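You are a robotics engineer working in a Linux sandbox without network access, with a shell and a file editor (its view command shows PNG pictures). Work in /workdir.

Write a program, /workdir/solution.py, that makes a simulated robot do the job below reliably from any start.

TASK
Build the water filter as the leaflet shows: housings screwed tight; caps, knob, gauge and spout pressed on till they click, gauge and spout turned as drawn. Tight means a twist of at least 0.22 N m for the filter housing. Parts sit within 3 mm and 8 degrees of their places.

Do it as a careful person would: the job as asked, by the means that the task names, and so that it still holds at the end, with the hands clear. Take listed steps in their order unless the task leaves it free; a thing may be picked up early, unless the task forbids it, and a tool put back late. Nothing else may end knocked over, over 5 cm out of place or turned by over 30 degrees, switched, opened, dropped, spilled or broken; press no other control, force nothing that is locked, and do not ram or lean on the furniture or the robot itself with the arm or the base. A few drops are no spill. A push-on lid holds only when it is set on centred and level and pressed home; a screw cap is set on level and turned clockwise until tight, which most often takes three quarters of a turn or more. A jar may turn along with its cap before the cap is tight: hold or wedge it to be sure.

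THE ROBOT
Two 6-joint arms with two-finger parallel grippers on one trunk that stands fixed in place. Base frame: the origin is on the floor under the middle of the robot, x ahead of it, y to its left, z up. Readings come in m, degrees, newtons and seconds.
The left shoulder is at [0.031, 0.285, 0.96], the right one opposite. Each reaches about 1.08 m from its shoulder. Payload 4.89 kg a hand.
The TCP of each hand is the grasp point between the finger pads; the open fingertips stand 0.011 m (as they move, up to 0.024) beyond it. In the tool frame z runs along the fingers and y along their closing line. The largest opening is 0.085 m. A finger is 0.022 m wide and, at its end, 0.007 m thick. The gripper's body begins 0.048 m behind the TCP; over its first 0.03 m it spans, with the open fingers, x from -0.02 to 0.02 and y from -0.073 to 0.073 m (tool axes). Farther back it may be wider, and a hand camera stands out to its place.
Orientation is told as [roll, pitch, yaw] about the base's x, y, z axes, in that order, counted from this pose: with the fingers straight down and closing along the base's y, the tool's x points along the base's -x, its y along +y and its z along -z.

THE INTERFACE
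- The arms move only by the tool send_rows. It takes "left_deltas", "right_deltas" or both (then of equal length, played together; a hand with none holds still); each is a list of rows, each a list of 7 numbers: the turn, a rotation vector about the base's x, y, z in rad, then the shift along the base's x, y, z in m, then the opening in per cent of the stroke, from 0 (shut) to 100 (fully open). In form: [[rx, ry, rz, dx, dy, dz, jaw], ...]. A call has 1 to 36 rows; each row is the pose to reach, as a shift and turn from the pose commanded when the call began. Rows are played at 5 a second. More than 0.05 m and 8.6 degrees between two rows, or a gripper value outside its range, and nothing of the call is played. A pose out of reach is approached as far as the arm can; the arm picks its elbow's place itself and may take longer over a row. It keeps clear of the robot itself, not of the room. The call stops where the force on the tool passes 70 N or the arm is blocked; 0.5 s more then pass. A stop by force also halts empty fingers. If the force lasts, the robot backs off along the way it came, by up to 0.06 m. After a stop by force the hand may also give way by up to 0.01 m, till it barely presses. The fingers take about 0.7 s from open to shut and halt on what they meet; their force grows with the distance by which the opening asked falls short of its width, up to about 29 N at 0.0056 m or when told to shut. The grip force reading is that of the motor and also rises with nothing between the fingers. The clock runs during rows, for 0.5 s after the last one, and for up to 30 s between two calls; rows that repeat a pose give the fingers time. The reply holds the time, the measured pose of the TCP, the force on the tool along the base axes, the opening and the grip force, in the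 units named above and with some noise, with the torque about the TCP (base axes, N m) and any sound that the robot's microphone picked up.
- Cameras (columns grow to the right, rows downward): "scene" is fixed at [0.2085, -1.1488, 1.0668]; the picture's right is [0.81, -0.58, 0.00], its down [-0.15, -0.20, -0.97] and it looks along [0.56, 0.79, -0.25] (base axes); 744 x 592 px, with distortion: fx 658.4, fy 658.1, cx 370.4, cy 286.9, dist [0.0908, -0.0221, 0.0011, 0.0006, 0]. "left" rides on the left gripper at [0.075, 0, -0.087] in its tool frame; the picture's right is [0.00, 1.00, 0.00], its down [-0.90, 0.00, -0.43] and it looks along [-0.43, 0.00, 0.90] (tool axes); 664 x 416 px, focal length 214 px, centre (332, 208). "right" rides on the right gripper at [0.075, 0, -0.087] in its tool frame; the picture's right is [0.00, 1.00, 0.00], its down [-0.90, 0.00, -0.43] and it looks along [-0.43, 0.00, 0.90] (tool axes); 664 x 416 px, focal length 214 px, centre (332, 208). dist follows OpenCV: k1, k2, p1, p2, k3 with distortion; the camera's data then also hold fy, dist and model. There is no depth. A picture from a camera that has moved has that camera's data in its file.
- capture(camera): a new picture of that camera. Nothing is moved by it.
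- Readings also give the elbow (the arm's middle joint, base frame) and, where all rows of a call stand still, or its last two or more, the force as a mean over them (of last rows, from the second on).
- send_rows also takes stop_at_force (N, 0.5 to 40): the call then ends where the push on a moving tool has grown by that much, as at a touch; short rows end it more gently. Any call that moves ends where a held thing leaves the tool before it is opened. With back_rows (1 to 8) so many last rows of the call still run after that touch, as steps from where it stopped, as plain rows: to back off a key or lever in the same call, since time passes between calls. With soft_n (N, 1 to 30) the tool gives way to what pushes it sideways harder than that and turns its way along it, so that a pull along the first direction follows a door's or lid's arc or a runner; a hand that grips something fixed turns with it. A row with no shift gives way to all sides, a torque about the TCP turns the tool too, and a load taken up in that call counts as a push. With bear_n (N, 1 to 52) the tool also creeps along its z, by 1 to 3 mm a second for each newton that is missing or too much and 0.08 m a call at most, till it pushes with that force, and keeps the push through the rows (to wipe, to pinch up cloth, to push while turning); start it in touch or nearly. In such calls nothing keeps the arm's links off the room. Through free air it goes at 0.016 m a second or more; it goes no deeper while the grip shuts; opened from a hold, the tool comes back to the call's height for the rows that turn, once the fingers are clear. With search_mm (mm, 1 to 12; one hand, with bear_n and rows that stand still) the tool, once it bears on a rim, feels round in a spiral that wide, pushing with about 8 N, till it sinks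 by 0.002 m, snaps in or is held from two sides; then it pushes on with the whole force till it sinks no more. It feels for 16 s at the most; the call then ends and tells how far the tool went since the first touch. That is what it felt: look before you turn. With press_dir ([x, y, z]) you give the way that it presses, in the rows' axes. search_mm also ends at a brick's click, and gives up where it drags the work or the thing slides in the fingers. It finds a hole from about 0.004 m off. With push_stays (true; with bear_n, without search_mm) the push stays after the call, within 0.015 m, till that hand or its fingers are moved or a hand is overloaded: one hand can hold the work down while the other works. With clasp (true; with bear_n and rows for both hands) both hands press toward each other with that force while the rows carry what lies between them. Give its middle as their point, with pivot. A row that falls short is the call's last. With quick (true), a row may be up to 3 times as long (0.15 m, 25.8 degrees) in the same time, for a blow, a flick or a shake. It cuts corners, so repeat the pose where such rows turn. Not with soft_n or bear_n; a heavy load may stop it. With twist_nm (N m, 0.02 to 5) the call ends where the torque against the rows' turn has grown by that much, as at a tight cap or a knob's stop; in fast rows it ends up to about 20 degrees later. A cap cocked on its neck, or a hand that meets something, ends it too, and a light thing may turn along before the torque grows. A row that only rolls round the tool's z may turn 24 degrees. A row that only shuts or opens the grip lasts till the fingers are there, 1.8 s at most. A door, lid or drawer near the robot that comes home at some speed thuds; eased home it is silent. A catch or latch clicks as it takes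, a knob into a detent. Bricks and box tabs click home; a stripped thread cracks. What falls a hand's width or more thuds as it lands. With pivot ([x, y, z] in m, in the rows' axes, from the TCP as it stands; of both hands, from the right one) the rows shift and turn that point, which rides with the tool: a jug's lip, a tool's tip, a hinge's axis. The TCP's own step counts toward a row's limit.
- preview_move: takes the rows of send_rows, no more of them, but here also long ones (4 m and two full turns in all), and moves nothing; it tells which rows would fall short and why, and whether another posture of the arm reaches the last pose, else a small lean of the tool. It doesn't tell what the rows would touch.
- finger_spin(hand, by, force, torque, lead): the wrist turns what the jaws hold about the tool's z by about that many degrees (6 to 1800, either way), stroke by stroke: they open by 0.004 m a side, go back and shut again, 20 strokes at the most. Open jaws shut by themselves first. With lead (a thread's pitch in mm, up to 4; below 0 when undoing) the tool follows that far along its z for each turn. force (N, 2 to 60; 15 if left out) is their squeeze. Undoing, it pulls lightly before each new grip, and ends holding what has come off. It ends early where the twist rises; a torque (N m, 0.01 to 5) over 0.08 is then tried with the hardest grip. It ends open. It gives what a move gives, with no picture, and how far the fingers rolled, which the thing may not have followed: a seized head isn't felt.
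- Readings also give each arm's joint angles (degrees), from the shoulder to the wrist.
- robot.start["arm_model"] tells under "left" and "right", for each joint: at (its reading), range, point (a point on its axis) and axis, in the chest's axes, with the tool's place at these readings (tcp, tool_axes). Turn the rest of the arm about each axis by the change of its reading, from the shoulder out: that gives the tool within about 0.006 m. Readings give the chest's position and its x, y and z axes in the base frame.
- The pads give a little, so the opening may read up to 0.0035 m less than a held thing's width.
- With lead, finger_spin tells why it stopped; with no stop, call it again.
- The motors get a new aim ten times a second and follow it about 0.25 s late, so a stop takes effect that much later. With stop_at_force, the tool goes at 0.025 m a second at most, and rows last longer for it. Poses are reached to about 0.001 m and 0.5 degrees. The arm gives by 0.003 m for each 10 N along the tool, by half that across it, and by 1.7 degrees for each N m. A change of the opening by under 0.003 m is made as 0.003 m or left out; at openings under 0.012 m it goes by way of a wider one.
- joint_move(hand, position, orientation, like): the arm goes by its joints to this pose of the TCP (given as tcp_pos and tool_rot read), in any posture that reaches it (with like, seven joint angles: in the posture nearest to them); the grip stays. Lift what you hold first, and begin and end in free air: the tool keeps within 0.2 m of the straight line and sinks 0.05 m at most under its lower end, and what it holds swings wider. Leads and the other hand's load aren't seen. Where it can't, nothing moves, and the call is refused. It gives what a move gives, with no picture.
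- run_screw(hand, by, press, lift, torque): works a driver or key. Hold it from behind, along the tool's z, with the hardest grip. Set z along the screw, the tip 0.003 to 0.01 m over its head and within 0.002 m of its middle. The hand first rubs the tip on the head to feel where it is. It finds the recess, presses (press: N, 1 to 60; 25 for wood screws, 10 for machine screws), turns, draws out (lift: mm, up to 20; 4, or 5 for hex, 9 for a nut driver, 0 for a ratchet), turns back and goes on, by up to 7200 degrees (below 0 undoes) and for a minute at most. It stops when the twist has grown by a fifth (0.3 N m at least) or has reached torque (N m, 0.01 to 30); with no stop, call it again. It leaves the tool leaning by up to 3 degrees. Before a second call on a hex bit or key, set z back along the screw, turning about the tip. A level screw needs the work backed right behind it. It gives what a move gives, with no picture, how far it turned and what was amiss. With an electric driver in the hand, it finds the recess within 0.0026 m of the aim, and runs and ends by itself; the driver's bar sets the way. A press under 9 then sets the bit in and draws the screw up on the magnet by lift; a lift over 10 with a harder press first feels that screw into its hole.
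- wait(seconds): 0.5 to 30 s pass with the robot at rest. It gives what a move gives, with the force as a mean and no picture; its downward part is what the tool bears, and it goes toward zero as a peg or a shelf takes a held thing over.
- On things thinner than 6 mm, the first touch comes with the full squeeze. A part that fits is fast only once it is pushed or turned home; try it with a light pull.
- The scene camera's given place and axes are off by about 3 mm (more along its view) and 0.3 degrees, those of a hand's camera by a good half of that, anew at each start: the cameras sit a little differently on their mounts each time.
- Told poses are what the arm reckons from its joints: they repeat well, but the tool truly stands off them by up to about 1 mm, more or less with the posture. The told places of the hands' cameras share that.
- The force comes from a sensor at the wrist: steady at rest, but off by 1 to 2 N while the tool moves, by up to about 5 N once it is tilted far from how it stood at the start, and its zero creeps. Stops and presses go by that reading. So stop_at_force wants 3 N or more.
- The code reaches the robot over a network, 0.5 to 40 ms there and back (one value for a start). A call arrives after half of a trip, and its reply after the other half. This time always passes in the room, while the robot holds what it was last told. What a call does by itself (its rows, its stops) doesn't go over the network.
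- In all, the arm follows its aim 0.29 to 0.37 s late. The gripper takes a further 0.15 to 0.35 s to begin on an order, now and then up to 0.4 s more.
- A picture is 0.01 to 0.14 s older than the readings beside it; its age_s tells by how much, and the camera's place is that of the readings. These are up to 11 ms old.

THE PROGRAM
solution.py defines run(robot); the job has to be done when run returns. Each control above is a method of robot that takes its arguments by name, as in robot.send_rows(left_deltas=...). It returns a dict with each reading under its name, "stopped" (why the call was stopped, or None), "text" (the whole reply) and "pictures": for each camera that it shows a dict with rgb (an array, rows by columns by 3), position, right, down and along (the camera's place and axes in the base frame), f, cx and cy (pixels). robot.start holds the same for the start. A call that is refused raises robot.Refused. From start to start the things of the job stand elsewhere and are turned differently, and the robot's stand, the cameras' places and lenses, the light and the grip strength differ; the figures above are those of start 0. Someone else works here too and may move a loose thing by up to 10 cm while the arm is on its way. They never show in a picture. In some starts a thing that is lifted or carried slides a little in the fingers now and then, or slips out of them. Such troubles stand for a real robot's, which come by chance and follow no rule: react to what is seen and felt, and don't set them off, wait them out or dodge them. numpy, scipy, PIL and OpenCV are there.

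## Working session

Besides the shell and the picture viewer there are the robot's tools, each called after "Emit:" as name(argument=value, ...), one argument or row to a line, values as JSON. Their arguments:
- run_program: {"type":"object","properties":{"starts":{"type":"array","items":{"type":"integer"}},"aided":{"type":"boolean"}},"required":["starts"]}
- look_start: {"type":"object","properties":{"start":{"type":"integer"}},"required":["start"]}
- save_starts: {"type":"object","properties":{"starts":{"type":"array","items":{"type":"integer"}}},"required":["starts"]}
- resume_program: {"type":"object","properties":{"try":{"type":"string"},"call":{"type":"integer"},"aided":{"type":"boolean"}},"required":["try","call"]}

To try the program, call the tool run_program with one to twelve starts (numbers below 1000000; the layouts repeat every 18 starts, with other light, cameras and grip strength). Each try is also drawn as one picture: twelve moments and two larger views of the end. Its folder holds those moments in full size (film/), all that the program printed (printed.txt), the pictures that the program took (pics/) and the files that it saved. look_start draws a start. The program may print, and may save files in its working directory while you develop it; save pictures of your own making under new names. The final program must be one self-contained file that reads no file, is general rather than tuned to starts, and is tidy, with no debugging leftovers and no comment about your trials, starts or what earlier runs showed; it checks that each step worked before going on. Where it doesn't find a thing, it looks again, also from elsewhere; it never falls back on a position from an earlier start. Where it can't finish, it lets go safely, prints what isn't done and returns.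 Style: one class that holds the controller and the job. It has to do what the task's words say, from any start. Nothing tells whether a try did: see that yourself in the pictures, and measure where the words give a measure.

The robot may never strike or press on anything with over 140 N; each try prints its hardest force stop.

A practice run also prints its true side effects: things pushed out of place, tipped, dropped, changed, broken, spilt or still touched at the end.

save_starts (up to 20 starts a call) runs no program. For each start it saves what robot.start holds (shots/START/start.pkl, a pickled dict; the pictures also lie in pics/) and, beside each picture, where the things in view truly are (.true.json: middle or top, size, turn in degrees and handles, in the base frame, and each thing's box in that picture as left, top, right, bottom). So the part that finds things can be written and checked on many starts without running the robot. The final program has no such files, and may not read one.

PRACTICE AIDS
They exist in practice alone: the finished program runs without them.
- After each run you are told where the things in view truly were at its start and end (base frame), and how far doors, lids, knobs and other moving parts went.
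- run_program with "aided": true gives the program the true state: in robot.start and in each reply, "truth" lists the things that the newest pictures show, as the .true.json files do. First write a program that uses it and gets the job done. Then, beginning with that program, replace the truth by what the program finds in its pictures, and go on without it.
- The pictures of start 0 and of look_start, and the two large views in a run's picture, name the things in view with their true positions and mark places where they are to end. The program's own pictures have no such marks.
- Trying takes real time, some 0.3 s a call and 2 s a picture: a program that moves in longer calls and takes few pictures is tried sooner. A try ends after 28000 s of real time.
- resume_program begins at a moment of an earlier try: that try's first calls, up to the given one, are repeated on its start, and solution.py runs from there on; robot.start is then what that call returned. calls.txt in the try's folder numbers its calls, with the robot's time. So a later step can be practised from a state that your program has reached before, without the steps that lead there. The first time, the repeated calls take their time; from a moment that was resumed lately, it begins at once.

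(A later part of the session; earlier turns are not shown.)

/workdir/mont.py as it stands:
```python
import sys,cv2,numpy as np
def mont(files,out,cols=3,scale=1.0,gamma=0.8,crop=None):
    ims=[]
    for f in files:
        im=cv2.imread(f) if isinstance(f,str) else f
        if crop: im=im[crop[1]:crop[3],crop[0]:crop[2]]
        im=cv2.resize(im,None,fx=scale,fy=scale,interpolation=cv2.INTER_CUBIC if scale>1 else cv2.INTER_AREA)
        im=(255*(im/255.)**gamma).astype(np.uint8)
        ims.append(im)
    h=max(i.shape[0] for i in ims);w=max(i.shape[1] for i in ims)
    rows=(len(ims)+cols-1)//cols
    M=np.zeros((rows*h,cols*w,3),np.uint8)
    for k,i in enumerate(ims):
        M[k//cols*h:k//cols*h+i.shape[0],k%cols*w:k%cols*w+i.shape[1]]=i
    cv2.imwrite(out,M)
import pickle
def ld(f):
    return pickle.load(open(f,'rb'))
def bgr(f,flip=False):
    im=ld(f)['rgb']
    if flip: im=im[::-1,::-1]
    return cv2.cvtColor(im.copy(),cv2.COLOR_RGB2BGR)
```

Emit:
run_program(
  starts=[0],
  aided=true,
)

```text
start 0: the program ran to its end; ended at 157 s after 118 calls; force stops 0; side effects: none; picture: runs/012_start0/film.png
truly, at the start (base frame, m): water filter base middle [0.767, -0.091, 0.736], turned -93.0 degrees; seal ring middle [0.681, -0.522, 0.728], turned 5.0 degrees; sediment cartridge middle [0.695, 0.246, 0.764], turned -179.0 degrees; centring ring middle [0.626, 0.331, 0.724], turned -179.0 degrees; seal ring middle [0.674, -0.436, 0.728], turned 5.0 degrees; carbon cartridge middle [0.697, 0.16, 0.764], turned -179.0 degrees; centring ring middle [0.627, 0.245, 0.724], turned -179.0 degrees; seal ring middle [0.667, -0.35, 0.728], turned 5.0 degrees; mineral cartridge middle [0.694, 0.332, 0.764], turned -179.0 degrees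; centring ring middle [0.629, 0.159, 0.724], turned -179.0 degrees; drip tray middle [0.818, -0.434, 0.73], turned 5.0 degrees; drip grid middle [0.732, -0.636, 0.727], turned -147.0 degrees; filter housing middle [0.774, 0.333, 0.771], turned -179.0 degrees; drain cap middle [0.746, -0.435, 0.727], turned 5.0 degrees; filter housing middle [0.775, 0.247, 0.771], turned -179.0 degrees; drain cap middle [0.647, -0.594, 0.719], turned -175.0 degrees
truly, at the end (base frame, m): water filter base middle [0.767, -0.092, 0.736], turned -93.0 degrees; seal ring middle [0.681, -0.522, 0.728], turned 5.0 degrees; sediment cartridge middle [0.695, 0.246, 0.764], turned -179.0 degrees; centring ring middle [0.626, 0.331, 0.724], turned -179.0 degrees; seal ring middle [0.674, -0.436, 0.728], turned 5.0 degrees; carbon cartridge middle [0.697, 0.16, 0.764], turned -179.0 degrees; centring ring middle [0.627, 0.245, 0.724], turned -179.0 degrees; seal ring middle [0.667, -0.35, 0.728], turned 5.0 degrees; mineral cartridge middle [0.694, 0.332, 0.764], turned -179.0 degrees; centring ring middle [0.629, 0.159, 0.724], turned -179.0 degrees; drip tray middle [0.732, -0.225, 0.749], turned -3.0 degrees; drip grid middle [0.731, -0.226, 0.759], turned 177.0 degrees; filter housing middle [0.774, 0.333, 0.771], turned -179.0 degrees; drain cap middle [0.732, 0.05, 0.748], turned -4.0 degrees; filter housing middle [0.775, 0.247, 0.771], turned -179.0 degrees; drain cap middle [0.647, -0.594, 0.719], turned -175.0 degrees
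```

```bash
cd /workdir; D=$(ls -d runs/* | tail -1); cat $D/log.txt | sed 's/ r \[[^]]*\]//; s/ T \[[^]]*\]//; s/^go \[[^]]*\]//' | cut -c1-220; tail -1 $D/calls.txt;  python3 -c "
from mont import *
mont([bgr('$D/%s.pkl'%n) for n in ('cap_over','gauge_over','tray_over','grid_over','sp_up','spout_over','spout_after','end')],'v/a.png',4,1.6,.6,crop=(202,100,462,380))
"
```

```text
calib [ 7.6805e+02 -9.1830e+01 -9.2810e+01  1.5400e+00  3.0000e-02  2.3700e+00
  9.0000e-02  0.0000e+00  8.0000e-02] 0.2043453703057524
== cap
 {} | t 20.2 p [0.7463, -0.4339, 0.747] F [0.3, 0.5, 0.2] w 0.0215 29.4 |  []
 {} | t 25.7 p [0.7329, 0.0505, 0.7799] F [-0.1, 0.4, 0.1] w 0.0215 28.9 |  []
 {'stop_at_force': 4} | t 27.1 p [0.733, 0.0506, 0.7753] F [-0.5, 0.6, 0.8] w 0.0215 28.8 | stopped in row 4 (right hand): the force on the tool changed []
foot 0.7469009663736641
 | t 28.2 p [0.7328, 0.0507, 0.7751] F [-0.2, 0.4, 2.2] w 0.0215 29.1 |  []
 | t 29.3 p [0.7327, 0.0505, 0.7723] F [-1.6, 1.7, 0.6] w 0.0215 28.7 |  []
 | t 30.4 p [0.7327, 0.0506, 0.7711] F [-2.2, 2.4, 0.7] w 0.0215 29.0 |  []
 | t 31.6 p [0.7324, 0.0505, 0.7691] F [-0.1, 0.9, 0.0] w 0.0215 28.4 |  []
 | t 32.7 p [0.7327, 0.0506, 0.7684] F [-1.8, 2.1, 0.0] w 0.0215 28.5 |  []
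 | t 33.8 p [0.7326, 0.0505, 0.7672] F [-2.9, 1.6, 2.1] w 0.0215 29.0 |  []
 | t 34.9 p [0.7326, 0.0506, 0.7672] F [-3.8, 1.4, 3.4] w 0.0215 29.4 |  []
foot 0.7388009663736641
relief | t 36.0 p [0.7326, 0.0507, 0.7734] F [-1.5, 2.1, -1.7] w 0.0215 28.8 |  []
   truth [('drain cap', [0.731, 0.051, 0.748], [0.022, 0.022, 0.017], -4.0, 0), ('drain cap', [0.647, -0.594, 0.719], [0.022, 0.022, 0.017], -175.0, 0)]
== knob
 {} | t 45.4 p [0.742, -0.3817, 0.7522] F [0.5, -0.1, 0.1] w 0.03 29.1 |  []
 {} | t 49.5 p [0.7225, -0.1634, 0.7853] F [0.6, 0.2, -0.3] w 0.03 28.6 |  []
 {'stop_at_force': 4} | t 51.0 p [0.7223, -0.1635, 0.7798] F [0.2, 0.9, -0.6] w 0.03 28.7 | stopped in row 4 (right hand): the force on the tool changed []
foot 0.746823877035735
 | t 52.1 p [0.7222, -0.1634, 0.7789] F [0.3, 1.2, -0.5] w 0.03 28.7 |  []
 | t 53.2 p [0.7224, -0.1634, 0.7773] F [-1.9, 2.3, 0.2] w 0.03 29.2 |  []
 | t 54.3 p [0.7223, -0.1633, 0.7762] F [-0.2, 0.8, -0.4] w 0.03 29.0 |  []
 | t 55.4 p [0.7223, -0.1633, 0.7746] F [-1.9, 2.4, 0.7] w 0.03 28.9 |  []
 | t 56.5 p [0.7222, -0.1633, 0.7724] F [-0.4, 0.9, -0.2] w 0.03 28.4 |  []
 | t 57.6 p [0.7223, -0.1633, 0.7721] F [-2.3, 2.1, 1.5] w 0.03 29.0 |  []
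 | t 58.8 p [0.7223, -0.1633, 0.7721] F [-1.1, 0.6, 3.6] w 0.03 28.8 |  []
foot 0.739123877035735
relief | t 59.9 p [0.7223, -0.1634, 0.7782] F [-1.2, 2.0, -1.5] w 0.03 28.7 |  []
== gauge
 {} | t 68.1 p [0.737, -0.3234, 0.7516] F [0.4, 0.1, -0.3] w 0.034 28.5 |  []
 {} | t 73.6 p [0.731, 0.0094, 0.7848] F [0.7, 0.3, -0.4] w 0.034 28.7 |  []
 {'stop_at_force': 4} | t 75.1 p [0.7304, 0.0094, 0.7797] F [-0.8, 1.0, -1.1] w 0.034 28.3 | stopped in row 5 (right hand): the force on the tool changed []
foot 0.7471614077663921
 | t 76.2 p [0.7305, 0.0094, 0.7799] F [-0.1, 0.6, 1.5] w 0.034 28.6 |  []
 | t 77.3 p [0.7306, 0.0094, 0.7798] F [-3.2, 0.9, 6.1] w 0.034 28.6 |  []
 | t 78.4 p [0.7306, 0.0094, 0.7797] F [-3.7, 0.6, 8.1] w 0.034 28.7 |  []
 | t 79.5 p [0.7307, 0.0095, 0.7795] F [-4.6, 0.2, 11.4] w 0.034 28.4 |  []
 | t 80.6 p [0.7307, 0.0096, 0.7725] F [0.3, 1.3, -0.8] w 0.034 28.3 |  []
 | t 81.7 p [0.7308, 0.0096, 0.772] F [-2.1, 2.2, 1.0] w 0.034 28.6 |  []
 | t 82.8 p [0.7308, 0.0096, 0.772] F [-1.2, 0.7, 3.4] w 0.034 28.4 |  []
foot 0.7394614077663921
relief | t 84.0 p [0.7311, 0.0096, 0.7786] F [0.3, 0.4, -1.4] w 0.034 28.9 |  []
== tray
 {} | t 94.9 p [0.8182, -0.434, 0.7499] F [0.8, 0.5, 0.5] w 0.054 28.2 |  []
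 {'stop_at_force': 4} | t 101.7 p [0.7323, -0.2256, 0.7734] F [-0.3, 1.2, 0.6] w 0.054 28.4 | stopped in row 4 (right hand): the force on the tool changed []
   truth [('drip tray', [0.732, -0.225, 0.749], [0.054, 0.054, 0.022], -3.0, 0)]
== grid
 {} | t 112.0 p [0.733, -0.6357, 0.755] F [0.2, 0.4, 0.2] w 0.0118 28.5 |  []
   truth [('drip grid', [0.731, -0.226, 0.782], [0.046, 0.046, 0.035], 177.0, 0)]
 {'stop_at_force': 4} | t 120.7 p [0.7325, -0.2255, 0.7868] F [0.4, 0.2, 1.0] w 0.0118 29.0 | stopped in row 10 (right hand): the force on the tool change []
   truth [('drip grid', [0.731, -0.226, 0.759], [0.046, 0.046, 0.035], 177.0, 0)]
== spout
 {} | t 135.7 p [0.8099, -0.3195, 0.8293] F [0.4, 0.4, -0.2] w 0.0 23.0 |  []
 {} | t 141.3 p [0.8076, -0.2285, 0.8695] F [0.4, 0.6, 0.1] w 0.0 23.3 |  []
 {'stop_at_force': 4} | t 143.8 p [0.808, -0.2285, 0.8448] F [0.5, 0.4, -0.2] w 0.0 23.3 |  []
foot 0.73417934929067
 | t 145.0 p [0.8079, -0.2284, 0.8426] F [0.2, 0.8, 0.2] w 0.0 23.3 |  []
 | t 146.1 p [0.8078, -0.2289, 0.8412] F [0.4, 0.6, 0.0] w 0.0 23.5 |  []
 | t 147.2 p [0.8079, -0.2286, 0.8399] F [0.3, 0.3, 0.2] w 0.0 23.2 |  []
 | t 148.3 p [0.8078, -0.2285, 0.8381] F [0.6, 0.4, -0.3] w 0.0 23.7 |  []
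 | t 149.4 p [0.8077, -0.2286, 0.837] F [0.4, 0.6, -0.1] w 0.0 23.1 |  []
 | t 150.5 p [0.8078, -0.2286, 0.835] F [0.2, 0.4, 0.2] w 0.0 23.4 |  []
 | t 151.6 p [0.8078, -0.2285, 0.8338] F [0.3, 0.6, -0.1] w 0.0 23.3 |  []
foot 0.72317934929067
relief | t 152.7 p [0.8077, -0.2286, 0.8431] F [0.4, 0.8, -0.6] w 0.0 23.4 |  []
118 157.3 s capture
```

View /workdir/v/a.png

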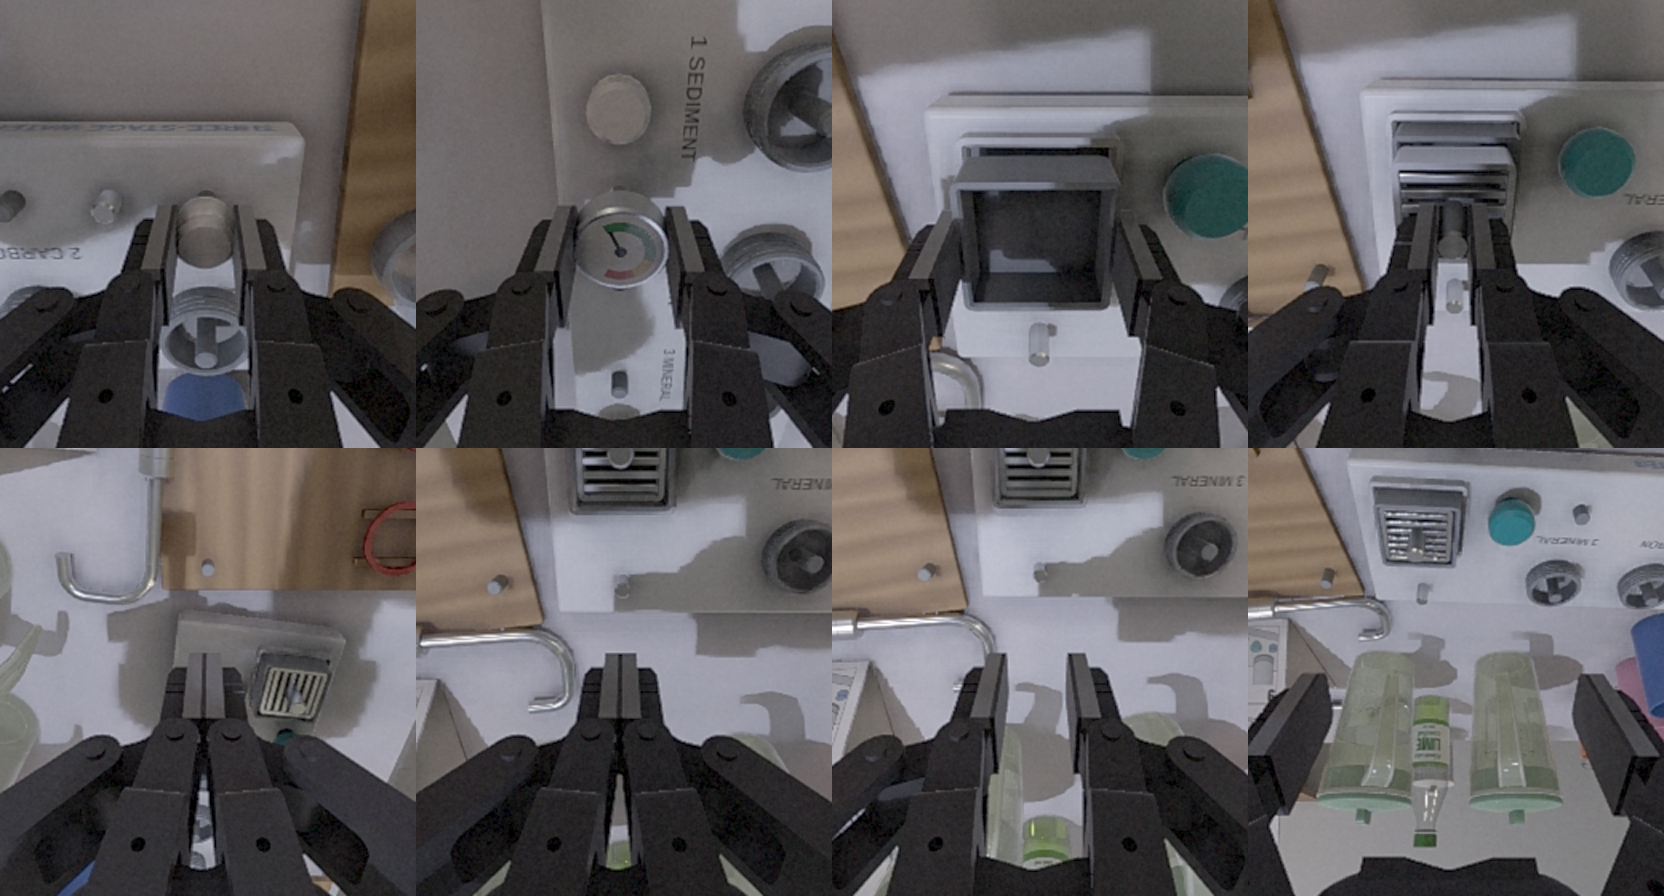

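```bash
cd /workdir; ls; cat devbase.py; cat e1.py; ls runs/012_start0
```

```text
R.pkl
ba.pkl
ba.py
devbase.py
devcal.py
e1.py
geo.py
mont.py
parts.py
parts2.py
pics
runs
shots
solution.py
start0
v
vis.py
import numpy as np, pickle, time
from scipy.spatial.transform import Rotation as Rot
R0=np.diag([-1.,1,-1])
def RPY(r=0,p=0,y=0): return Rot.from_euler('xyz',[r,p,y],degrees=True).as_matrix()@R0
class Dev:
    def __init__(s,robot):
        s.r=robot; s.last=robot.start; s.n=0
        s.p={};s.R={};s.jaw={}
        for h in('left','right'):
            s.sync(h); s.jaw[h]=min(100,s.last[h+'_gripper_width']/.085*100)
    def sync(s,h):
        s.p[h]=np.array(s.last[h+'_tcp_pos']); s.R[h]=RPY(*s.last[h+'_tool_rot'])
    def rows(s,h,p,R,jaw,step=.04,astep=8,hold=0):
        d=p-s.p[h]; rv=Rot.from_matrix(R@s.R[h].T).as_rotvec()
        n=max(1,int(np.ceil(max(np.linalg.norm(d)/step,np.degrees(np.linalg.norm(rv))/astep))))
        return [[*(rv*k/n),*(d*k/n),jaw] for k in list(range(1,n+1))+[n]*hold]
    def go(s,h,p=None,R=None,jaw=None,step=.04,astep=8,hold=0,quiet=True,**kw):
        p=s.p[h] if p is None else np.array(p,float); R=s.R[h] if R is None else R
        jaw=s.jaw[h] if jaw is None else jaw
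        rows=s.rows(h,p,R,jaw,step,astep,hold)
        if len(rows)>36:
            rv=Rot.from_matrix(R@s.R[h].T).as_rotvec()
            s.go(h,(p+s.p[h])/2,Rot.from_rotvec(rv/2).as_matrix()@s.R[h],jaw,step,astep,**kw)
            return s.go(h,p,R,jaw,step,astep,hold,quiet,**kw)
        s.last=s.r.send_rows(**{h+'_deltas':[[float(x) for x in r] for r in rows]},**kw)
        s.p[h]=p;s.R[h]=R;s.jaw[h]=jaw
        if s.last['stopped'] or kw: s.sync(h)
        if not quiet or s.last['stopped']: s.show(h,'go %s %s'%(np.round(p,4),kw))
        return s.last
    def show(s,h,tag=''):
        L=s.last
        extra=[l for l in L['text'].split('\n') if not l.startswith(('left_','right_','chest','time','pictures'))]
        extra=[e for e in extra if 'joints allow' not in e]
        s.log(tag,'| t',L.get('time'),'p',L[h+'_tcp_pos'],'r',L[h+'_tool_rot'],'F',L[h+'_force'],'T',L[h+'_wrist_torque'],'w',L[h+'_gripper_width'],L[h+'_grip_force'],'|',(L['stopped'] or '')[:60],[e[-200:] for e in extra if not e.startswith('stopped in row')])
    def log(s,*a):
        with open('log.txt','a') as f: print(*a,file=f)
    def tr(s,name,near=None):
        T=[t for t in s.last.get('truth',[]) if name in t['name']]
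        if near is not None: T=sorted(T,key=lambda t:np.linalg.norm(np.array(t['centre'][:2])-near[:2]))[:1]
        s.log('   truth',[(t['name'],t['centre'],t['size'],t['yaw'],t['tilt']) for t in T])
    def pic(s,c,name=None):
        r=s.r.capture(camera=c); p=r['pictures'][c]
        p['truth']=r.get('truth')
        if name: pickle.dump(p,open(name+'.pkl','wb'))
        return p

def tipd(w): return .0113+.0572*(np.sqrt(1-(-.103+w/.1144)**2)-.767)
def J(w): return w/.085*100
def BASE(u,v,z,pose=(.7675,-.0910,-92.67)):
    a=np.radians(pose[2]);return np.array([pose[0]+u*np.cos(a)-v*np.sin(a),pose[1]+u*np.sin(a)+v*np.cos(a),z])
def run(robot):
    d=Dev(robot);h='right'
    d.go('left',[.5,.4,1.0],RPY())
    pose,m=calib(d,h,(767.5,-91,-92.7))
    def pick(xy,ztip,w,yaw,tilt,zup,wo):
        R=RPY(0,-tilt,yaw);P=np.array([*xy,ztip])-R[:,2]*tipd(w)
        d.go(h,P+[0,0,zup],R,jaw=J(wo));d.go(h,P,hold=1);d.go(h,jaw=0,hold=4,quiet=False);d.go(h,P+[0,0,zup]);return R
    def at(u,v,ztip,w,R): return BASE(u,v,ztip,pose)-R[:,2]*tipd(w)
    def press(nm,u,v,g,w,R,hp=.010):
        d.go(h,at(u,v,.738+g+.04,w,R),R);d.go(h,at(u,v,.738+g+hp+.004,w,R),hold=1,quiet=False);d.pic(h,nm+'_over')
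        d.go(h,at(u,v,.738+g-.004,w,R),step=.003,stop_at_force=4,quiet=False);d.log('foot',d.p[h][2]-tipd(w)-g)
        for k in range(7):
            d.last=robot.send_rows(right_deltas=[[0,0,0,0,0,-.0015,0]]*2);d.show(h)
            if d.last[h+'_force'][2]>30: break
        d.sync(h);d.log('foot',d.p[h][2]-tipd(w)-g)
        d.last=robot.send_rows(right_deltas=[[0,0,0,0,0,.009,0]]*2);d.show(h,'relief');d.sync(h)
        d.go(h,jaw=J(w+.012),hold=3);d.sync(h);d.go(h,at(u,v,.738+g+.05,w,R));d.pic(h,nm+'_after')
    d.log('== cap');pick((.7462,-.4343),.723,.022,5,0,.06,.04);press('cap',-.140,-.042,.004,.022,RPY(0,0,-2.7));d.tr('cap')
    d.log('== knob');pick((.7416,-.3814),.728,.029,5,0,.06,.042);press('knob',.074,-.042,.009,.029,RPY(0,0,-2.7))
    d.log('== gauge');pick((.7368,-.3235),.728,.034,5,0,.06,.046);press('gauge',-.099,-.042,.009,.034,RPY(0,0,-92.7))
    d.log('== tray');d.go(h,[.75,-.4,.83],RPY(0,0,5));pick((.8187,-.4333),.729,.054,5,0,.05,.068);R=RPY(0,0,-2.7)
    d.go(h,[.73,-.43,.81]);d.go(h,at(.135,-.029,.79,.054,R),R);d.go(h,at(.135,-.029,.758,.054,R),hold=1);d.pic(h,'tray_over')
    d.go(h,at(.135,-.029,.744,.054,R),step=.003,stop_at_force=4,quiet=False);d.go(h,jaw=J(.066),hold=3);d.go(h,at(.135,-.029,.8,.054,R));d.pic(h,'tray_after');d.tr('tray')
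    d.log('== grid');d.go(h,[.73,-.45,.83]);pick((.7327,-.6357),.730,.012,33,0,.06,.03)
    d.go(h,[.72,-.43,.82]);d.go(h,at(.135,-.029,.80,.012,R),R);d.go(h,at(.135,-.029,.784,.012,R),hold=1);d.pic(h,'grid_over');d.tr('grid')
    d.go(h,at(.135,-.029,.756,.012,R),step=.003,stop_at_force=4,quiet=False);d.go(h,jaw=J(.026),hold=3);d.go(h,at(.135,-.029,.82,.012,R));d.pic(h,'grid_after');d.tr('grid')
    d.log('== spout');d.go(h,[.72,-.33,.90],RPY(0,-30,5),jaw=100);d.pic(h,'sp_a');d.go(h,[.78,-.32,.93],RPY(0,0,95));d.pic(h,'sp_b')
    pick((.8095,-.3195),.805,.01,95,0,.07,.03);d.pic(h,'sp_up')
    press('spout',.135,.046,.086,.01,RPY(0,0,-2.7),.017)
    d.go(h,[.68,-.2,.9],RPY(0,-30,0),jaw=100);d.pic(h,'end')
calls.txt
cap_after.pkl
cap_over.pkl
end.pkl
film
film.png
gauge_after.pkl
gauge_over.pkl
grid_after.pkl
grid_over.pkl
knob_after.pkl
knob_over.pkl
log.txt
pics
printed.txt
solution.py
sp_a.pkl
sp_b.pkl
sp_up.pkl
spout_after.pkl
spout_over.pkl
tray_after.pkl
tray_over.pkl
```

```bash
cd /workdir; cat vis.py; cat devcal.py | tail -n +1 | head -220; cat geo.py; cat mont.py
```

```text
import numpy as np,cv2,pickle
from scipy.spatial.transform import Rotation as Rot
from scipy.optimize import least_squares
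def mkcam(p):
    A=np.array([p['right'],p['down'],p['along']],float);u,_,vt=np.linalg.svd(A)
    img=np.log(p['rgb'].astype(np.float32)+8)
    return dict(pos=np.array(p['position'],float),A=u@vt,f=p['f'],c=np.array([p['cx'],p['cy']]),rgb=p['rgb'],img=cv2.GaussianBlur(np.sqrt(p['rgb'].astype(np.float32)),(0,0),.6))
def adj(c,m):
    d=dict(c);d['pos']=c['pos']+c['A'].T@m[:3];d['A']=Rot.from_rotvec(m[3:6]).as_matrix()@c['A']
    if len(m)>6: d['f']=c['f']*(1+m[6]);d['k']=m[7]
    return d
def pr(c,X):
    Y=(X-c['pos'])@c['A'].T;x=Y[...,:2]/np.maximum(Y[...,2:],1e-3)
    if 'k' in c: x=x*(1+c['k']*(x*x).sum(-1,keepdims=True))
    return c['c']+c['f']*x
def arc(c,r,z,a0=0,a1=2*np.pi,n=24):
    a=a0+(np.arange(n)+.5)/n*(a1-a0)
    return np.c_[c[0]+r*np.cos(a),c[1]+r*np.sin(a),np.full(n,z),-np.sin(a),np.cos(a),np.zeros(n)]
def seg(a,b,n):
    a=np.array(a,float);b=np.array(b,float);t=(np.arange(n)+.5)[:,None]/n
    return np.c_[a+t*(b-a),np.tile((b-a)/np.linalg.norm(b-a),(n,1))]
def outline(c,r,z0,z1,eye,n=24,foot=True):
    """silhouette of an upright cylinder, anticlockwise seen from above"""
    d=eye[:2]-np.array(c[:2]);b=np.arctan2(d[1],d[0]);h=np.arccos(min(1,r/np.linalg.norm(d)))
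    L=[arc(c,r,z1,b+h,b+2*np.pi-h,n//2)]
    for s in(1,-1):
        p=np.array(c[:2])+r*np.array([np.cos(b+s*h),np.sin(b+s*h)])
        L.append(seg([*p,z0],[*p,z1],n//6) if s>0 else seg([*p,z1],[*p,z0],n//6))
    if foot: L.append(arc(c,r,z0,b-h,b+h,n//2))
    return np.vstack(L)
FING=np.array([[0,416],[0,375],[95,320],[180,285],[232,238],[255,238],[258,280],[235,335],[235,416],[429,416],[429,335],[406,280],[409,238],[432,238],[484,285],[570,320],[664,375],[664,416]])
MASK=np.zeros((416,664),np.uint8);cv2.fillPoly(MASK,[FING],1);MASK[350:]=1;MASK=cv2.dilate(MASK,np.ones((7,7)));MASK[:4]=1;MASK[:,:4]=1;MASK[:,-4:]=1
def edges(c,M,reach,sign=None):
    q=pr(c,M[:,:3]);t=pr(c,M[:,:3]+1e-4*M[:,3:6])-q;ln=np.linalg.norm(t,axis=1,keepdims=True);t/=ln+1e-12
    n=np.c_[-t[:,1],t[:,0]]
    s=np.arange(-reach-1,reach+1.01,.5)
    G=(q[:,None,None]+s[None,:,None,None]*n[:,None,None]+np.array([-1,0,1.])[None,None,:,None]*t[:,None,None]).astype(np.float32).reshape(len(q),-1,2)
    P=cv2.remap(c['img'].mean(2),G[...,0],G[...,1],cv2.INTER_LINEAR).reshape(len(q),len(s),3).mean(2)
    g=P[:,2:]-P[:,:-2];s=s[1:-1]
    if sign is None: sign=np.zeros(len(q))
    g=np.where(sign[:,None]==0,abs(g),g*sign[:,None])
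    pk=(g[:,1:-1]>=g[:,2:])&(g[:,1:-1]>g[:,:-2])
    sc=np.where(pk,g[:,1:-1],0)*np.exp(-.5*(s[1:-1]/reach)**2)
    k=sc.argmax(1)+1;i=np.arange(len(q));a,b,cc=g[i,k-1],g[i,k],g[i,k+1]
    off=s[k]+.5*np.clip(.5*(a-cc)/np.minimum(a-2*b+cc,-1e-6),-1,1)
    qi=np.clip(np.round(q).astype(int),0,[663,415])
    w=np.clip(sc.max(1)/.5,0,1)*(sc.max(1)>.1)*(MASK[qi[:,1],qi[:,0]]==0)
    return q+off[:,None]*n,n,w
def draw(c,M,scale=3,E=None,box=None):
    im=cv2.resize(cv2.cvtColor((255*(c['rgb']/255.)**.6).astype(np.uint8),cv2.COLOR_RGB2BGR),None,fx=scale,fy=scale,interpolation=cv2.INTER_CUBIC)
    Q=pr(c,M[:,:3])
    for q in Q: cv2.circle(im,tuple(np.round((q+.5)*scale-.5).astype(int)),1,(0,255,0),-1)
    if box:
        lo=np.clip(Q.min(0)-8,0,None).astype(int)*scale;hi=(Q.max(0)+8).astype(int)*scale
        im=im[lo[1]:hi[1],lo[0]:hi[0]]
    return im
def edges3(c,M,reach,sign=None):
    q=pr(c,M[:,:3]);t=pr(c,M[:,:3]+1e-4*M[:,3:6])-q;ln=np.linalg.norm(t,axis=1,keepdims=True);t/=ln+1e-12
    n=np.c_[-t[:,1],t[:,0]]
    s=np.arange(-reach-1,reach+1.01,.5)
    G=(q[:,None,None]+s[None,:,None,None]*n[:,None,None]+np.array([-1,0,1.])[None,None,:,None]*t[:,None,None]).astype(np.float32).reshape(len(q),-1,2)
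    P=cv2.remap(c['img'],G[...,0],G[...,1],cv2.INTER_LINEAR).reshape(len(q),len(s),3,3).mean(2)
    D=P[:,2:]-P[:,:-2];s=s[1:-1];m=D.mean(2,keepdims=True)
    g=np.sqrt(m[...,0]**2+4*((D-m)**2).sum(2))
    pk=(g[:,1:-1]>=g[:,2:])&(g[:,1:-1]>g[:,:-2])
    sc=np.where(pk,g[:,1:-1],0)*np.exp(-.5*(s[1:-1]/reach)**2)
    k=sc.argmax(1)+1;i=np.arange(len(q));a,b,cc=g[i,k-1],g[i,k],g[i,k+1]
    off=s[k]+.5*np.clip(.5*(a-cc)/np.minimum(a-2*b+cc,-1e-6),-1,1)
    qi=np.clip(np.round(q).astype(int),0,[663,415])
    w=np.clip(sc.max(1)/.5,0,1)*(sc.max(1)>.1)*(MASK[qi[:,1],qi[:,0]]==0)
    return q+off[:,None]*n,n,w
def gfit(fn,x0,sig,cams,reaches=(5,4,3,2,1.5,1.5),ed=edges3):
    x0=np.array(x0,float);x=x0.copy();sig=np.array(sig,float)
    for reach in reaches:
        E=[]
        for c in cams:
            c2,M,S=fn(x,c);E.append(ed(c2,M,reach,S))
        def res(x):
            r=[]
            for c,(e,n,w) in zip(cams,E):
                c2,M,S=fn(x,c);r.append(((pr(c2,M[:,:3])-e)*n).sum(1))
            return np.concatenate(r)
        w=np.concatenate([e[2] for e in E]);r=res(x)
        J=np.array([(res(x+1e-3*v)-r)/1e-3 for v in np.eye(len(x))]).T;dx=np.zeros(len(x))
        for _ in range(10):
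            W=w/(1+((r+J@dx)/(reach/5))**2)
            dx=-np.linalg.solve(J.T@(W[:,None]*J)+np.diag(1/sig**2),J.T@(W*r)+(x-x0)/sig**2)
        x+=dx
    r=res(x);return x,np.median(abs(r[w>.3]))
import numpy as np,cv2,pickle
from scipy.spatial.transform import Rotation as Rot
from scipy.optimize import least_squares
def mkcam(p):
    A=np.array([p['right'],p['down'],p['along']],float);u,_,vt=np.linalg.svd(A)
    img=np.log(p['rgb'].astype(np.float32)+8)
    return dict(pos=np.array(p['position'],float),A=u@vt,f=p['f'],c=np.array([p['cx'],p['cy']]),rgb=p['rgb'],img=cv2.GaussianBlur(np.sqrt(p['rgb'].astype(np.float32)),(0,0),.6))
def adj(c,m):
    d=dict(c);d['pos']=c['pos']+c['A'].T@m[:3];d['A']=Rot.from_rotvec(m[3:6]).as_matrix()@c['A']
    if len(m)>6: d['f']=c['f']*(1+m[6]);d['k']=m[7]
    return d
def pr(c,X):
    Y=(X-c['pos'])@c['A'].T;x=Y[...,:2]/np.maximum(Y[...,2:],1e-3)
    if 'k' in c: x=x*(1+c['k']*(x*x).sum(-1,keepdims=True))
    return c['c']+c['f']*x
def arc(c,r,z,a0=0,a1=2*np.pi,n=24):
    a=a0+(np.arange(n)+.5)/n*(a1-a0)
    return np.c_[c[0]+r*np.cos(a),c[1]+r*np.sin(a),np.full(n,z),-np.sin(a),np.cos(a),np.zeros(n)]
def seg(a,b,n):
    a=np.array(a,float);b=np.array(b,float);t=(np.arange(n)+.5)[:,None]/n
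    return np.c_[a+t*(b-a),np.tile((b-a)/np.linalg.norm(b-a),(n,1))]
def outline(c,r,z0,z1,eye,n=24,foot=True):
    """silhouette of an upright cylinder, anticlockwise seen from above"""
    d=eye[:2]-np.array(c[:2]);b=np.arctan2(d[1],d[0]);h=np.arccos(min(1,r/np.linalg.norm(d)))
    L=[arc(c,r,z1,b+h,b+2*np.pi-h,n//2)]
    for s in(1,-1):
        p=np.array(c[:2])+r*np.array([np.cos(b+s*h),np.sin(b+s*h)])
        L.append(seg([*p,z0],[*p,z1],n//6) if s>0 else seg([*p,z1],[*p,z0],n//6))
    if foot: L.append(arc(c,r,z0,b-h,b+h,n//2))
    return np.vstack(L)
FING=np.array([[0,416],[0,375],[95,320],[180,285],[232,238],[255,238],[258,280],[235,335],[235,416],[429,416],[429,335],[406,280],[409,238],[432,238],[484,285],[570,320],[664,375],[664,416]])
MASK=np.zeros((416,664),np.uint8);cv2.fillPoly(MASK,[FING],1);MASK[350:]=1;MASK=cv2.dilate(MASK,np.ones((7,7)));MASK[:4]=1;MASK[:,:4]=1;MASK[:,-4:]=1
def edges(c,M,reach,sign=None):
    q=pr(c,M[:,:3]);t=pr(c,M[:,:3]+1e-4*M[:,3:6])-q;ln=np.linalg.norm(t,axis=1,keepdims=True);t/=ln+1e-12
    n=np.c_[-t[:,1],t[:,0]]
    s=np.arange(-reach-1,reach+1.01,.5)
    G=(q[:,None,None]+s[None,:,None,None]*n[:,None,None]+np.array([-1,0,1.])[None,None,:,None]*t[:,None,None]).astype(np.float32).reshape(len(q),-1,2)
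    P=cv2.remap(c['img'].mean(2),G[...,0],G[...,1],cv2.INTER_LINEAR).reshape(len(q),len(s),3).mean(2)
    g=P[:,2:]-P[:,:-2];s=s[1:-1]
    if sign is None: sign=np.zeros(len(q))
    g=np.where(sign[:,None]==0,abs(g),g*sign[:,None])
    pk=(g[:,1:-1]>=g[:,2:])&(g[:,1:-1]>g[:,:-2])
    sc=np.where(pk,g[:,1:-1],0)*np.exp(-.5*(s[1:-1]/reach)**2)
    k=sc.argmax(1)+1;i=np.arange(len(q));a,b,cc=g[i,k-1],g[i,k],g[i,k+1]
    off=s[k]+.5*np.clip(.5*(a-cc)/np.minimum(a-2*b+cc,-1e-6),-1,1)
    qi=np.clip(np.round(q).astype(int),0,[663,415])
    w=np.clip(sc.max(1)/.5,0,1)*(sc.max(1)>.1)*(MASK[qi[:,1],qi[:,0]]==0)
    return q+off[:,None]*n,n,w
def draw(c,M,scale=3,E=None,box=None):
    im=cv2.resize(cv2.cvtColor((255*(c['rgb']/255.)**.6).astype(np.uint8),cv2.COLOR_RGB2BGR),None,fx=scale,fy=scale,interpolation=cv2.INTER_CUBIC)
    Q=pr(c,M[:,:3])
    for q in Q: cv2.circle(im,tuple(np.round((q+.5)*scale-.5).astype(int)),1,(0,255,0),-1)
    if box:
        lo=np.clip(Q.min(0)-8,0,None).astype(int)*scale;hi=(Q.max(0)+8).astype(int)*scale
        im=im[lo[1]:hi[1],lo[0]:hi[0]]
    return im
def edges3(c,M,reach,sign=None):
    q=pr(c,M[:,:3]);t=pr(c,M[:,:3]+1e-4*M[:,3:6])-q;ln=np.linalg.norm(t,axis=1,keepdims=True);t/=ln+1e-12
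    n=np.c_[-t[:,1],t[:,0]]
    s=np.arange(-reach-1,reach+1.01,.5)
    G=(q[:,None,None]+s[None,:,None,None]*n[:,None,None]+np.array([-1,0,1.])[None,None,:,None]*t[:,None,None]).astype(np.float32).reshape(len(q),-1,2)
    P=cv2.remap(c['img'],G[...,0],G[...,1],cv2.INTER_LINEAR).reshape(len(q),len(s),3,3).mean(2)
    D=P[:,2:]-P[:,:-2];s=s[1:-1];m=D.mean(2,keepdims=True)
    g=np.sqrt(m[...,0]**2+4*((D-m)**2).sum(2))
    pk=(g[:,1:-1]>=g[:,2:])&(g[:,1:-1]>g[:,:-2])
    sc=np.where(pk,g[:,1:-1],0)*np.exp(-.5*(s[1:-1]/reach)**2)
    k=sc.argmax(1)+1;i=np.arange(len(q));a,b,cc=g[i,k-1],g[i,k],g[i,k+1]
    off=s[k]+.5*np.clip(.5*(a-cc)/np.minimum(a-2*b+cc,-1e-6),-1,1)
    qi=np.clip(np.round(q).astype(int),0,[663,415])
    w=np.clip(sc.max(1)/.5,0,1)*(sc.max(1)>.1)*(MASK[qi[:,1],qi[:,0]]==0)
    return q+off[:,None]*n,n,w
def gfit(fn,x0,sig,cams,reaches=(5,4,3,2,1.5,1.5),ed=edges3):
    x0=np.array(x0,float);x=x0.copy();sig=np.array(sig,float)
    for reach in reaches:
        E=[]
        for c in cams:
            c2,M,S=fn(x,c);E.append(ed(c2,M,reach,S))
        def res(x):
            r=[]
            for c,(e,n,w) in zip(cams,E):
                c2,M,S=fn(x,c);r.append(((pr(c2,M[:,:3])-e)*n).sum(1))
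            return np.concatenate(r)
        w=np.concatenate([e[2] for e in E]);r=res(x)
        J=np.array([(res(x+1e-3*v)-r)/1e-3 for v in np.eye(len(x))]).T;dx=np.zeros(len(x))
        for _ in range(10):
            W=w/(1+((r+J@dx)/(reach/5))**2)
            dx=-np.linalg.solve(J.T@(W[:,None]*J)+np.diag(1/sig**2),J.T@(W*r)+(x-x0)/sig**2)
        x+=dx
    r=res(x);return x,np.median(abs(r[w>.3]))
G0=dict(zt=28,nu0=-141,nu1=-58,nu2=25,nv=29,nr=21.5,ni=18,nz=42,sz=52,sr=5,pv=-42,pu0=-141,pu1=-99.5,pu2=-58,pu3=25,pu4=74,pr=5,pz=38,pz2=40,fu=135,fv=-27,fi=28,fz=34,qu=135,qv=48,qz=46,hu=180,hv=70,ez=27)
def model(g,eye):
    g={k:v/1000 for k,v in g.items()};L=[];S=[]
    def add(M,s): L.append(M);S.append(np.full(len(M),s))
    for i in range(3):
        c=(g['nu%d'%i],g['nv'])
        add(outline(c,g['nr'],g['zt'],g['nz'],eye,36),1)
        add(arc(c,g['ni'],g['nz'],n=24),0)
        add(arc(c,g['sr'],g['sz'],n=10),0)
    for i in range(5):
        c=(g['pu%d'%i],g['pv'])
        if i in(0,2,3): add(outline(c,g['pr'],g['zt'],g['pz'],eye,18),1)
        else: add(outline(c,g['pr'],g['zt'],g['pz2'],eye,18),0)
    add(outline((g['qu'],g['qv']),g['pr'],g['zt'],g['qz'],eye,18),0)
    k=[(1,1),(-1,1),(-1,-1),(1,-1)]
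    for j in range(4):
        a,b=k[j],k[(j+1)%4]
        add(seg([g['fu']+a[0]*g['fi'],g['fv']+a[1]*g['fi'],g['fz']],[g['fu']+b[0]*g['fi'],g['fv']+b[1]*g['fi'],g['fz']],10)[1:-1],0)
    return np.vstack(L),np.concatenate(S)
def world(pose,g,c):
    R=Rot.from_euler('z',pose[2]).as_matrix();o=np.array([pose[0],pose[1],.71])
    M,S=model(g,(c['pos']-o)@R)
    return np.c_[M[:,:3]@R.T+o,M[:,3:]@R.T],S

G0.update(zt=28.5,nu0=-140,nu1=-58,nu2=24,nv=28,nr=22.15,ni=18.4,nz=43.2,sz=52,sr=5,pv=-42,pu0=-140,pu1=-99,pu2=-58,pu3=24,pu4=74,pr=4.9,pz=38.4,pz2=38.4,fu=135,fv=-29,fi=27.6,fz=34,qu=135,qv=46,qz=45.2)
def calib(d,h,pose):
    cams=[]
    for y in(-110,-40,30):
        d.go(h,BASE(-.08,-.01,.86),RPY(0,0,y+(0 if h=='left' else 50)),hold=1);cams.append(mkcam(d.pic(h)))
    d.go(h,BASE(-.06,0,.82),RPY(0,-20,-25 if h=='left' else 20),hold=1);cams.append(mkcam(d.pic(h)))
    def fn(x,c):
        c=adj(c,np.r_[x[3:6]/1000,np.radians(x[6:9])]);return (c,*world([x[0]/1000,x[1]/1000,np.radians(x[2])],G0,c))
    x,e=gfit(fn,[*pose,0,0,0,0,0,0],[3,3,3,3,3,4,.3,.3,.3],cams,(6,5,4,3,2,1.5,1.5),edges);d.log('calib',x.round(2),e)
    return (x[0]/1000,x[1]/1000,x[2]),np.r_[x[3:6]/1000,np.radians(x[6:9])]
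import numpy as np,cv2,pickle,json
def ray(p,u,v):
    if 'dist' in p:
        K=np.array([[p['f'],0,p['cx']],[0,p['fy'],p['cy']],[0,0,1]])
        x,y=cv2.undistortPoints(np.array([[[u,v]]],float),K,np.array(p['dist'],float))[0,0]
    else: x,y=(u-p['cx'])/p['f'],(v-p['cy'])/p['f']
    d=np.array(p['along'])+x*np.array(p['right'])+y*np.array(p['down'])
    return np.array(p['position']),d/np.linalg.norm(d)
def onz(p,u,v,z):
    o,d=ray(p,u,v); return o+d*(z-o[2])/d[2]
def proj(p,X):
    X=np.atleast_2d(X)-np.array(p['position'])
    z=X@np.array(p['along']);x=X@np.array(p['right'])/z;y=X@np.array(p['down'])/z
    if 'dist' in p:
        k1,k2,p1,p2,k3=p['dist'];r=x*x+y*y;s=1+k1*r+k2*r*r+k3*r**3
        x,y=x*s+2*p1*x*y+p2*(r+2*x*x),y*s+p1*(r+2*y*y)+2*p2*x*y
    return np.c_[p['cx']+p['f']*x,p['cy']+p.get('fy',p['f'])*y]
def tri(obs):
    A=np.zeros((3,3));b=np.zeros(3)
    for p,u,v in obs:
        o,d=ray(p,u,v);M=np.eye(3)-np.outer(d,d);A+=M;b+=M@o
    return np.linalg.solve(A,b)
def ortho(p,c,yaw,z,hu,hv,res):
    """top view; right = u axis (yaw), up = v axis"""
    a=np.radians(yaw);U=np.array([np.cos(a),np.sin(a),0]);V=np.array([-np.sin(a),np.cos(a),0])
    us=np.arange(-hu,hu+res/2,res);vs=np.arange(hv,-hv-res/2,-res)
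    X=np.array([c[0],c[1],z])+us[None,:,None]*U+vs[:,None,None]*V
    q=proj(p,X.reshape(-1,3)).reshape(len(vs),len(us),2).astype(np.float32)
    return cv2.remap(p['rgb'],q[...,0],q[...,1],cv2.INTER_CUBIC)
import sys,cv2,numpy as np
def mont(files,out,cols=3,scale=1.0,gamma=0.8,crop=None):
    ims=[]
    for f in files:
        im=cv2.imread(f) if isinstance(f,str) else f
        if crop: im=im[crop[1]:crop[3],crop[0]:crop[2]]
        im=cv2.resize(im,None,fx=scale,fy=scale,interpolation=cv2.INTER_CUBIC if scale>1 else cv2.INTER_AREA)
        im=(255*(im/255.)**gamma).astype(np.uint8)
        ims.append(im)
    h=max(i.shape[0] for i in ims);w=max(i.shape[1] for i in ims)
    rows=(len(ims)+cols-1)//cols
    M=np.zeros((rows*h,cols*w,3),np.uint8)
    for k,i in enumerate(ims):
        M[k//cols*h:k//cols*h+i.shape[0],k%cols*w:k%cols*w+i.shape[1]]=i
    cv2.imwrite(out,M)
import pickle
def ld(f):
    return pickle.load(open(f,'rb'))
def bgr(f,flip=False):
    im=ld(f)['rgb']
    if flip: im=im[::-1,::-1]
    return cv2.cvtColor(im.copy(),cv2.COLOR_RGB2BGR)
```

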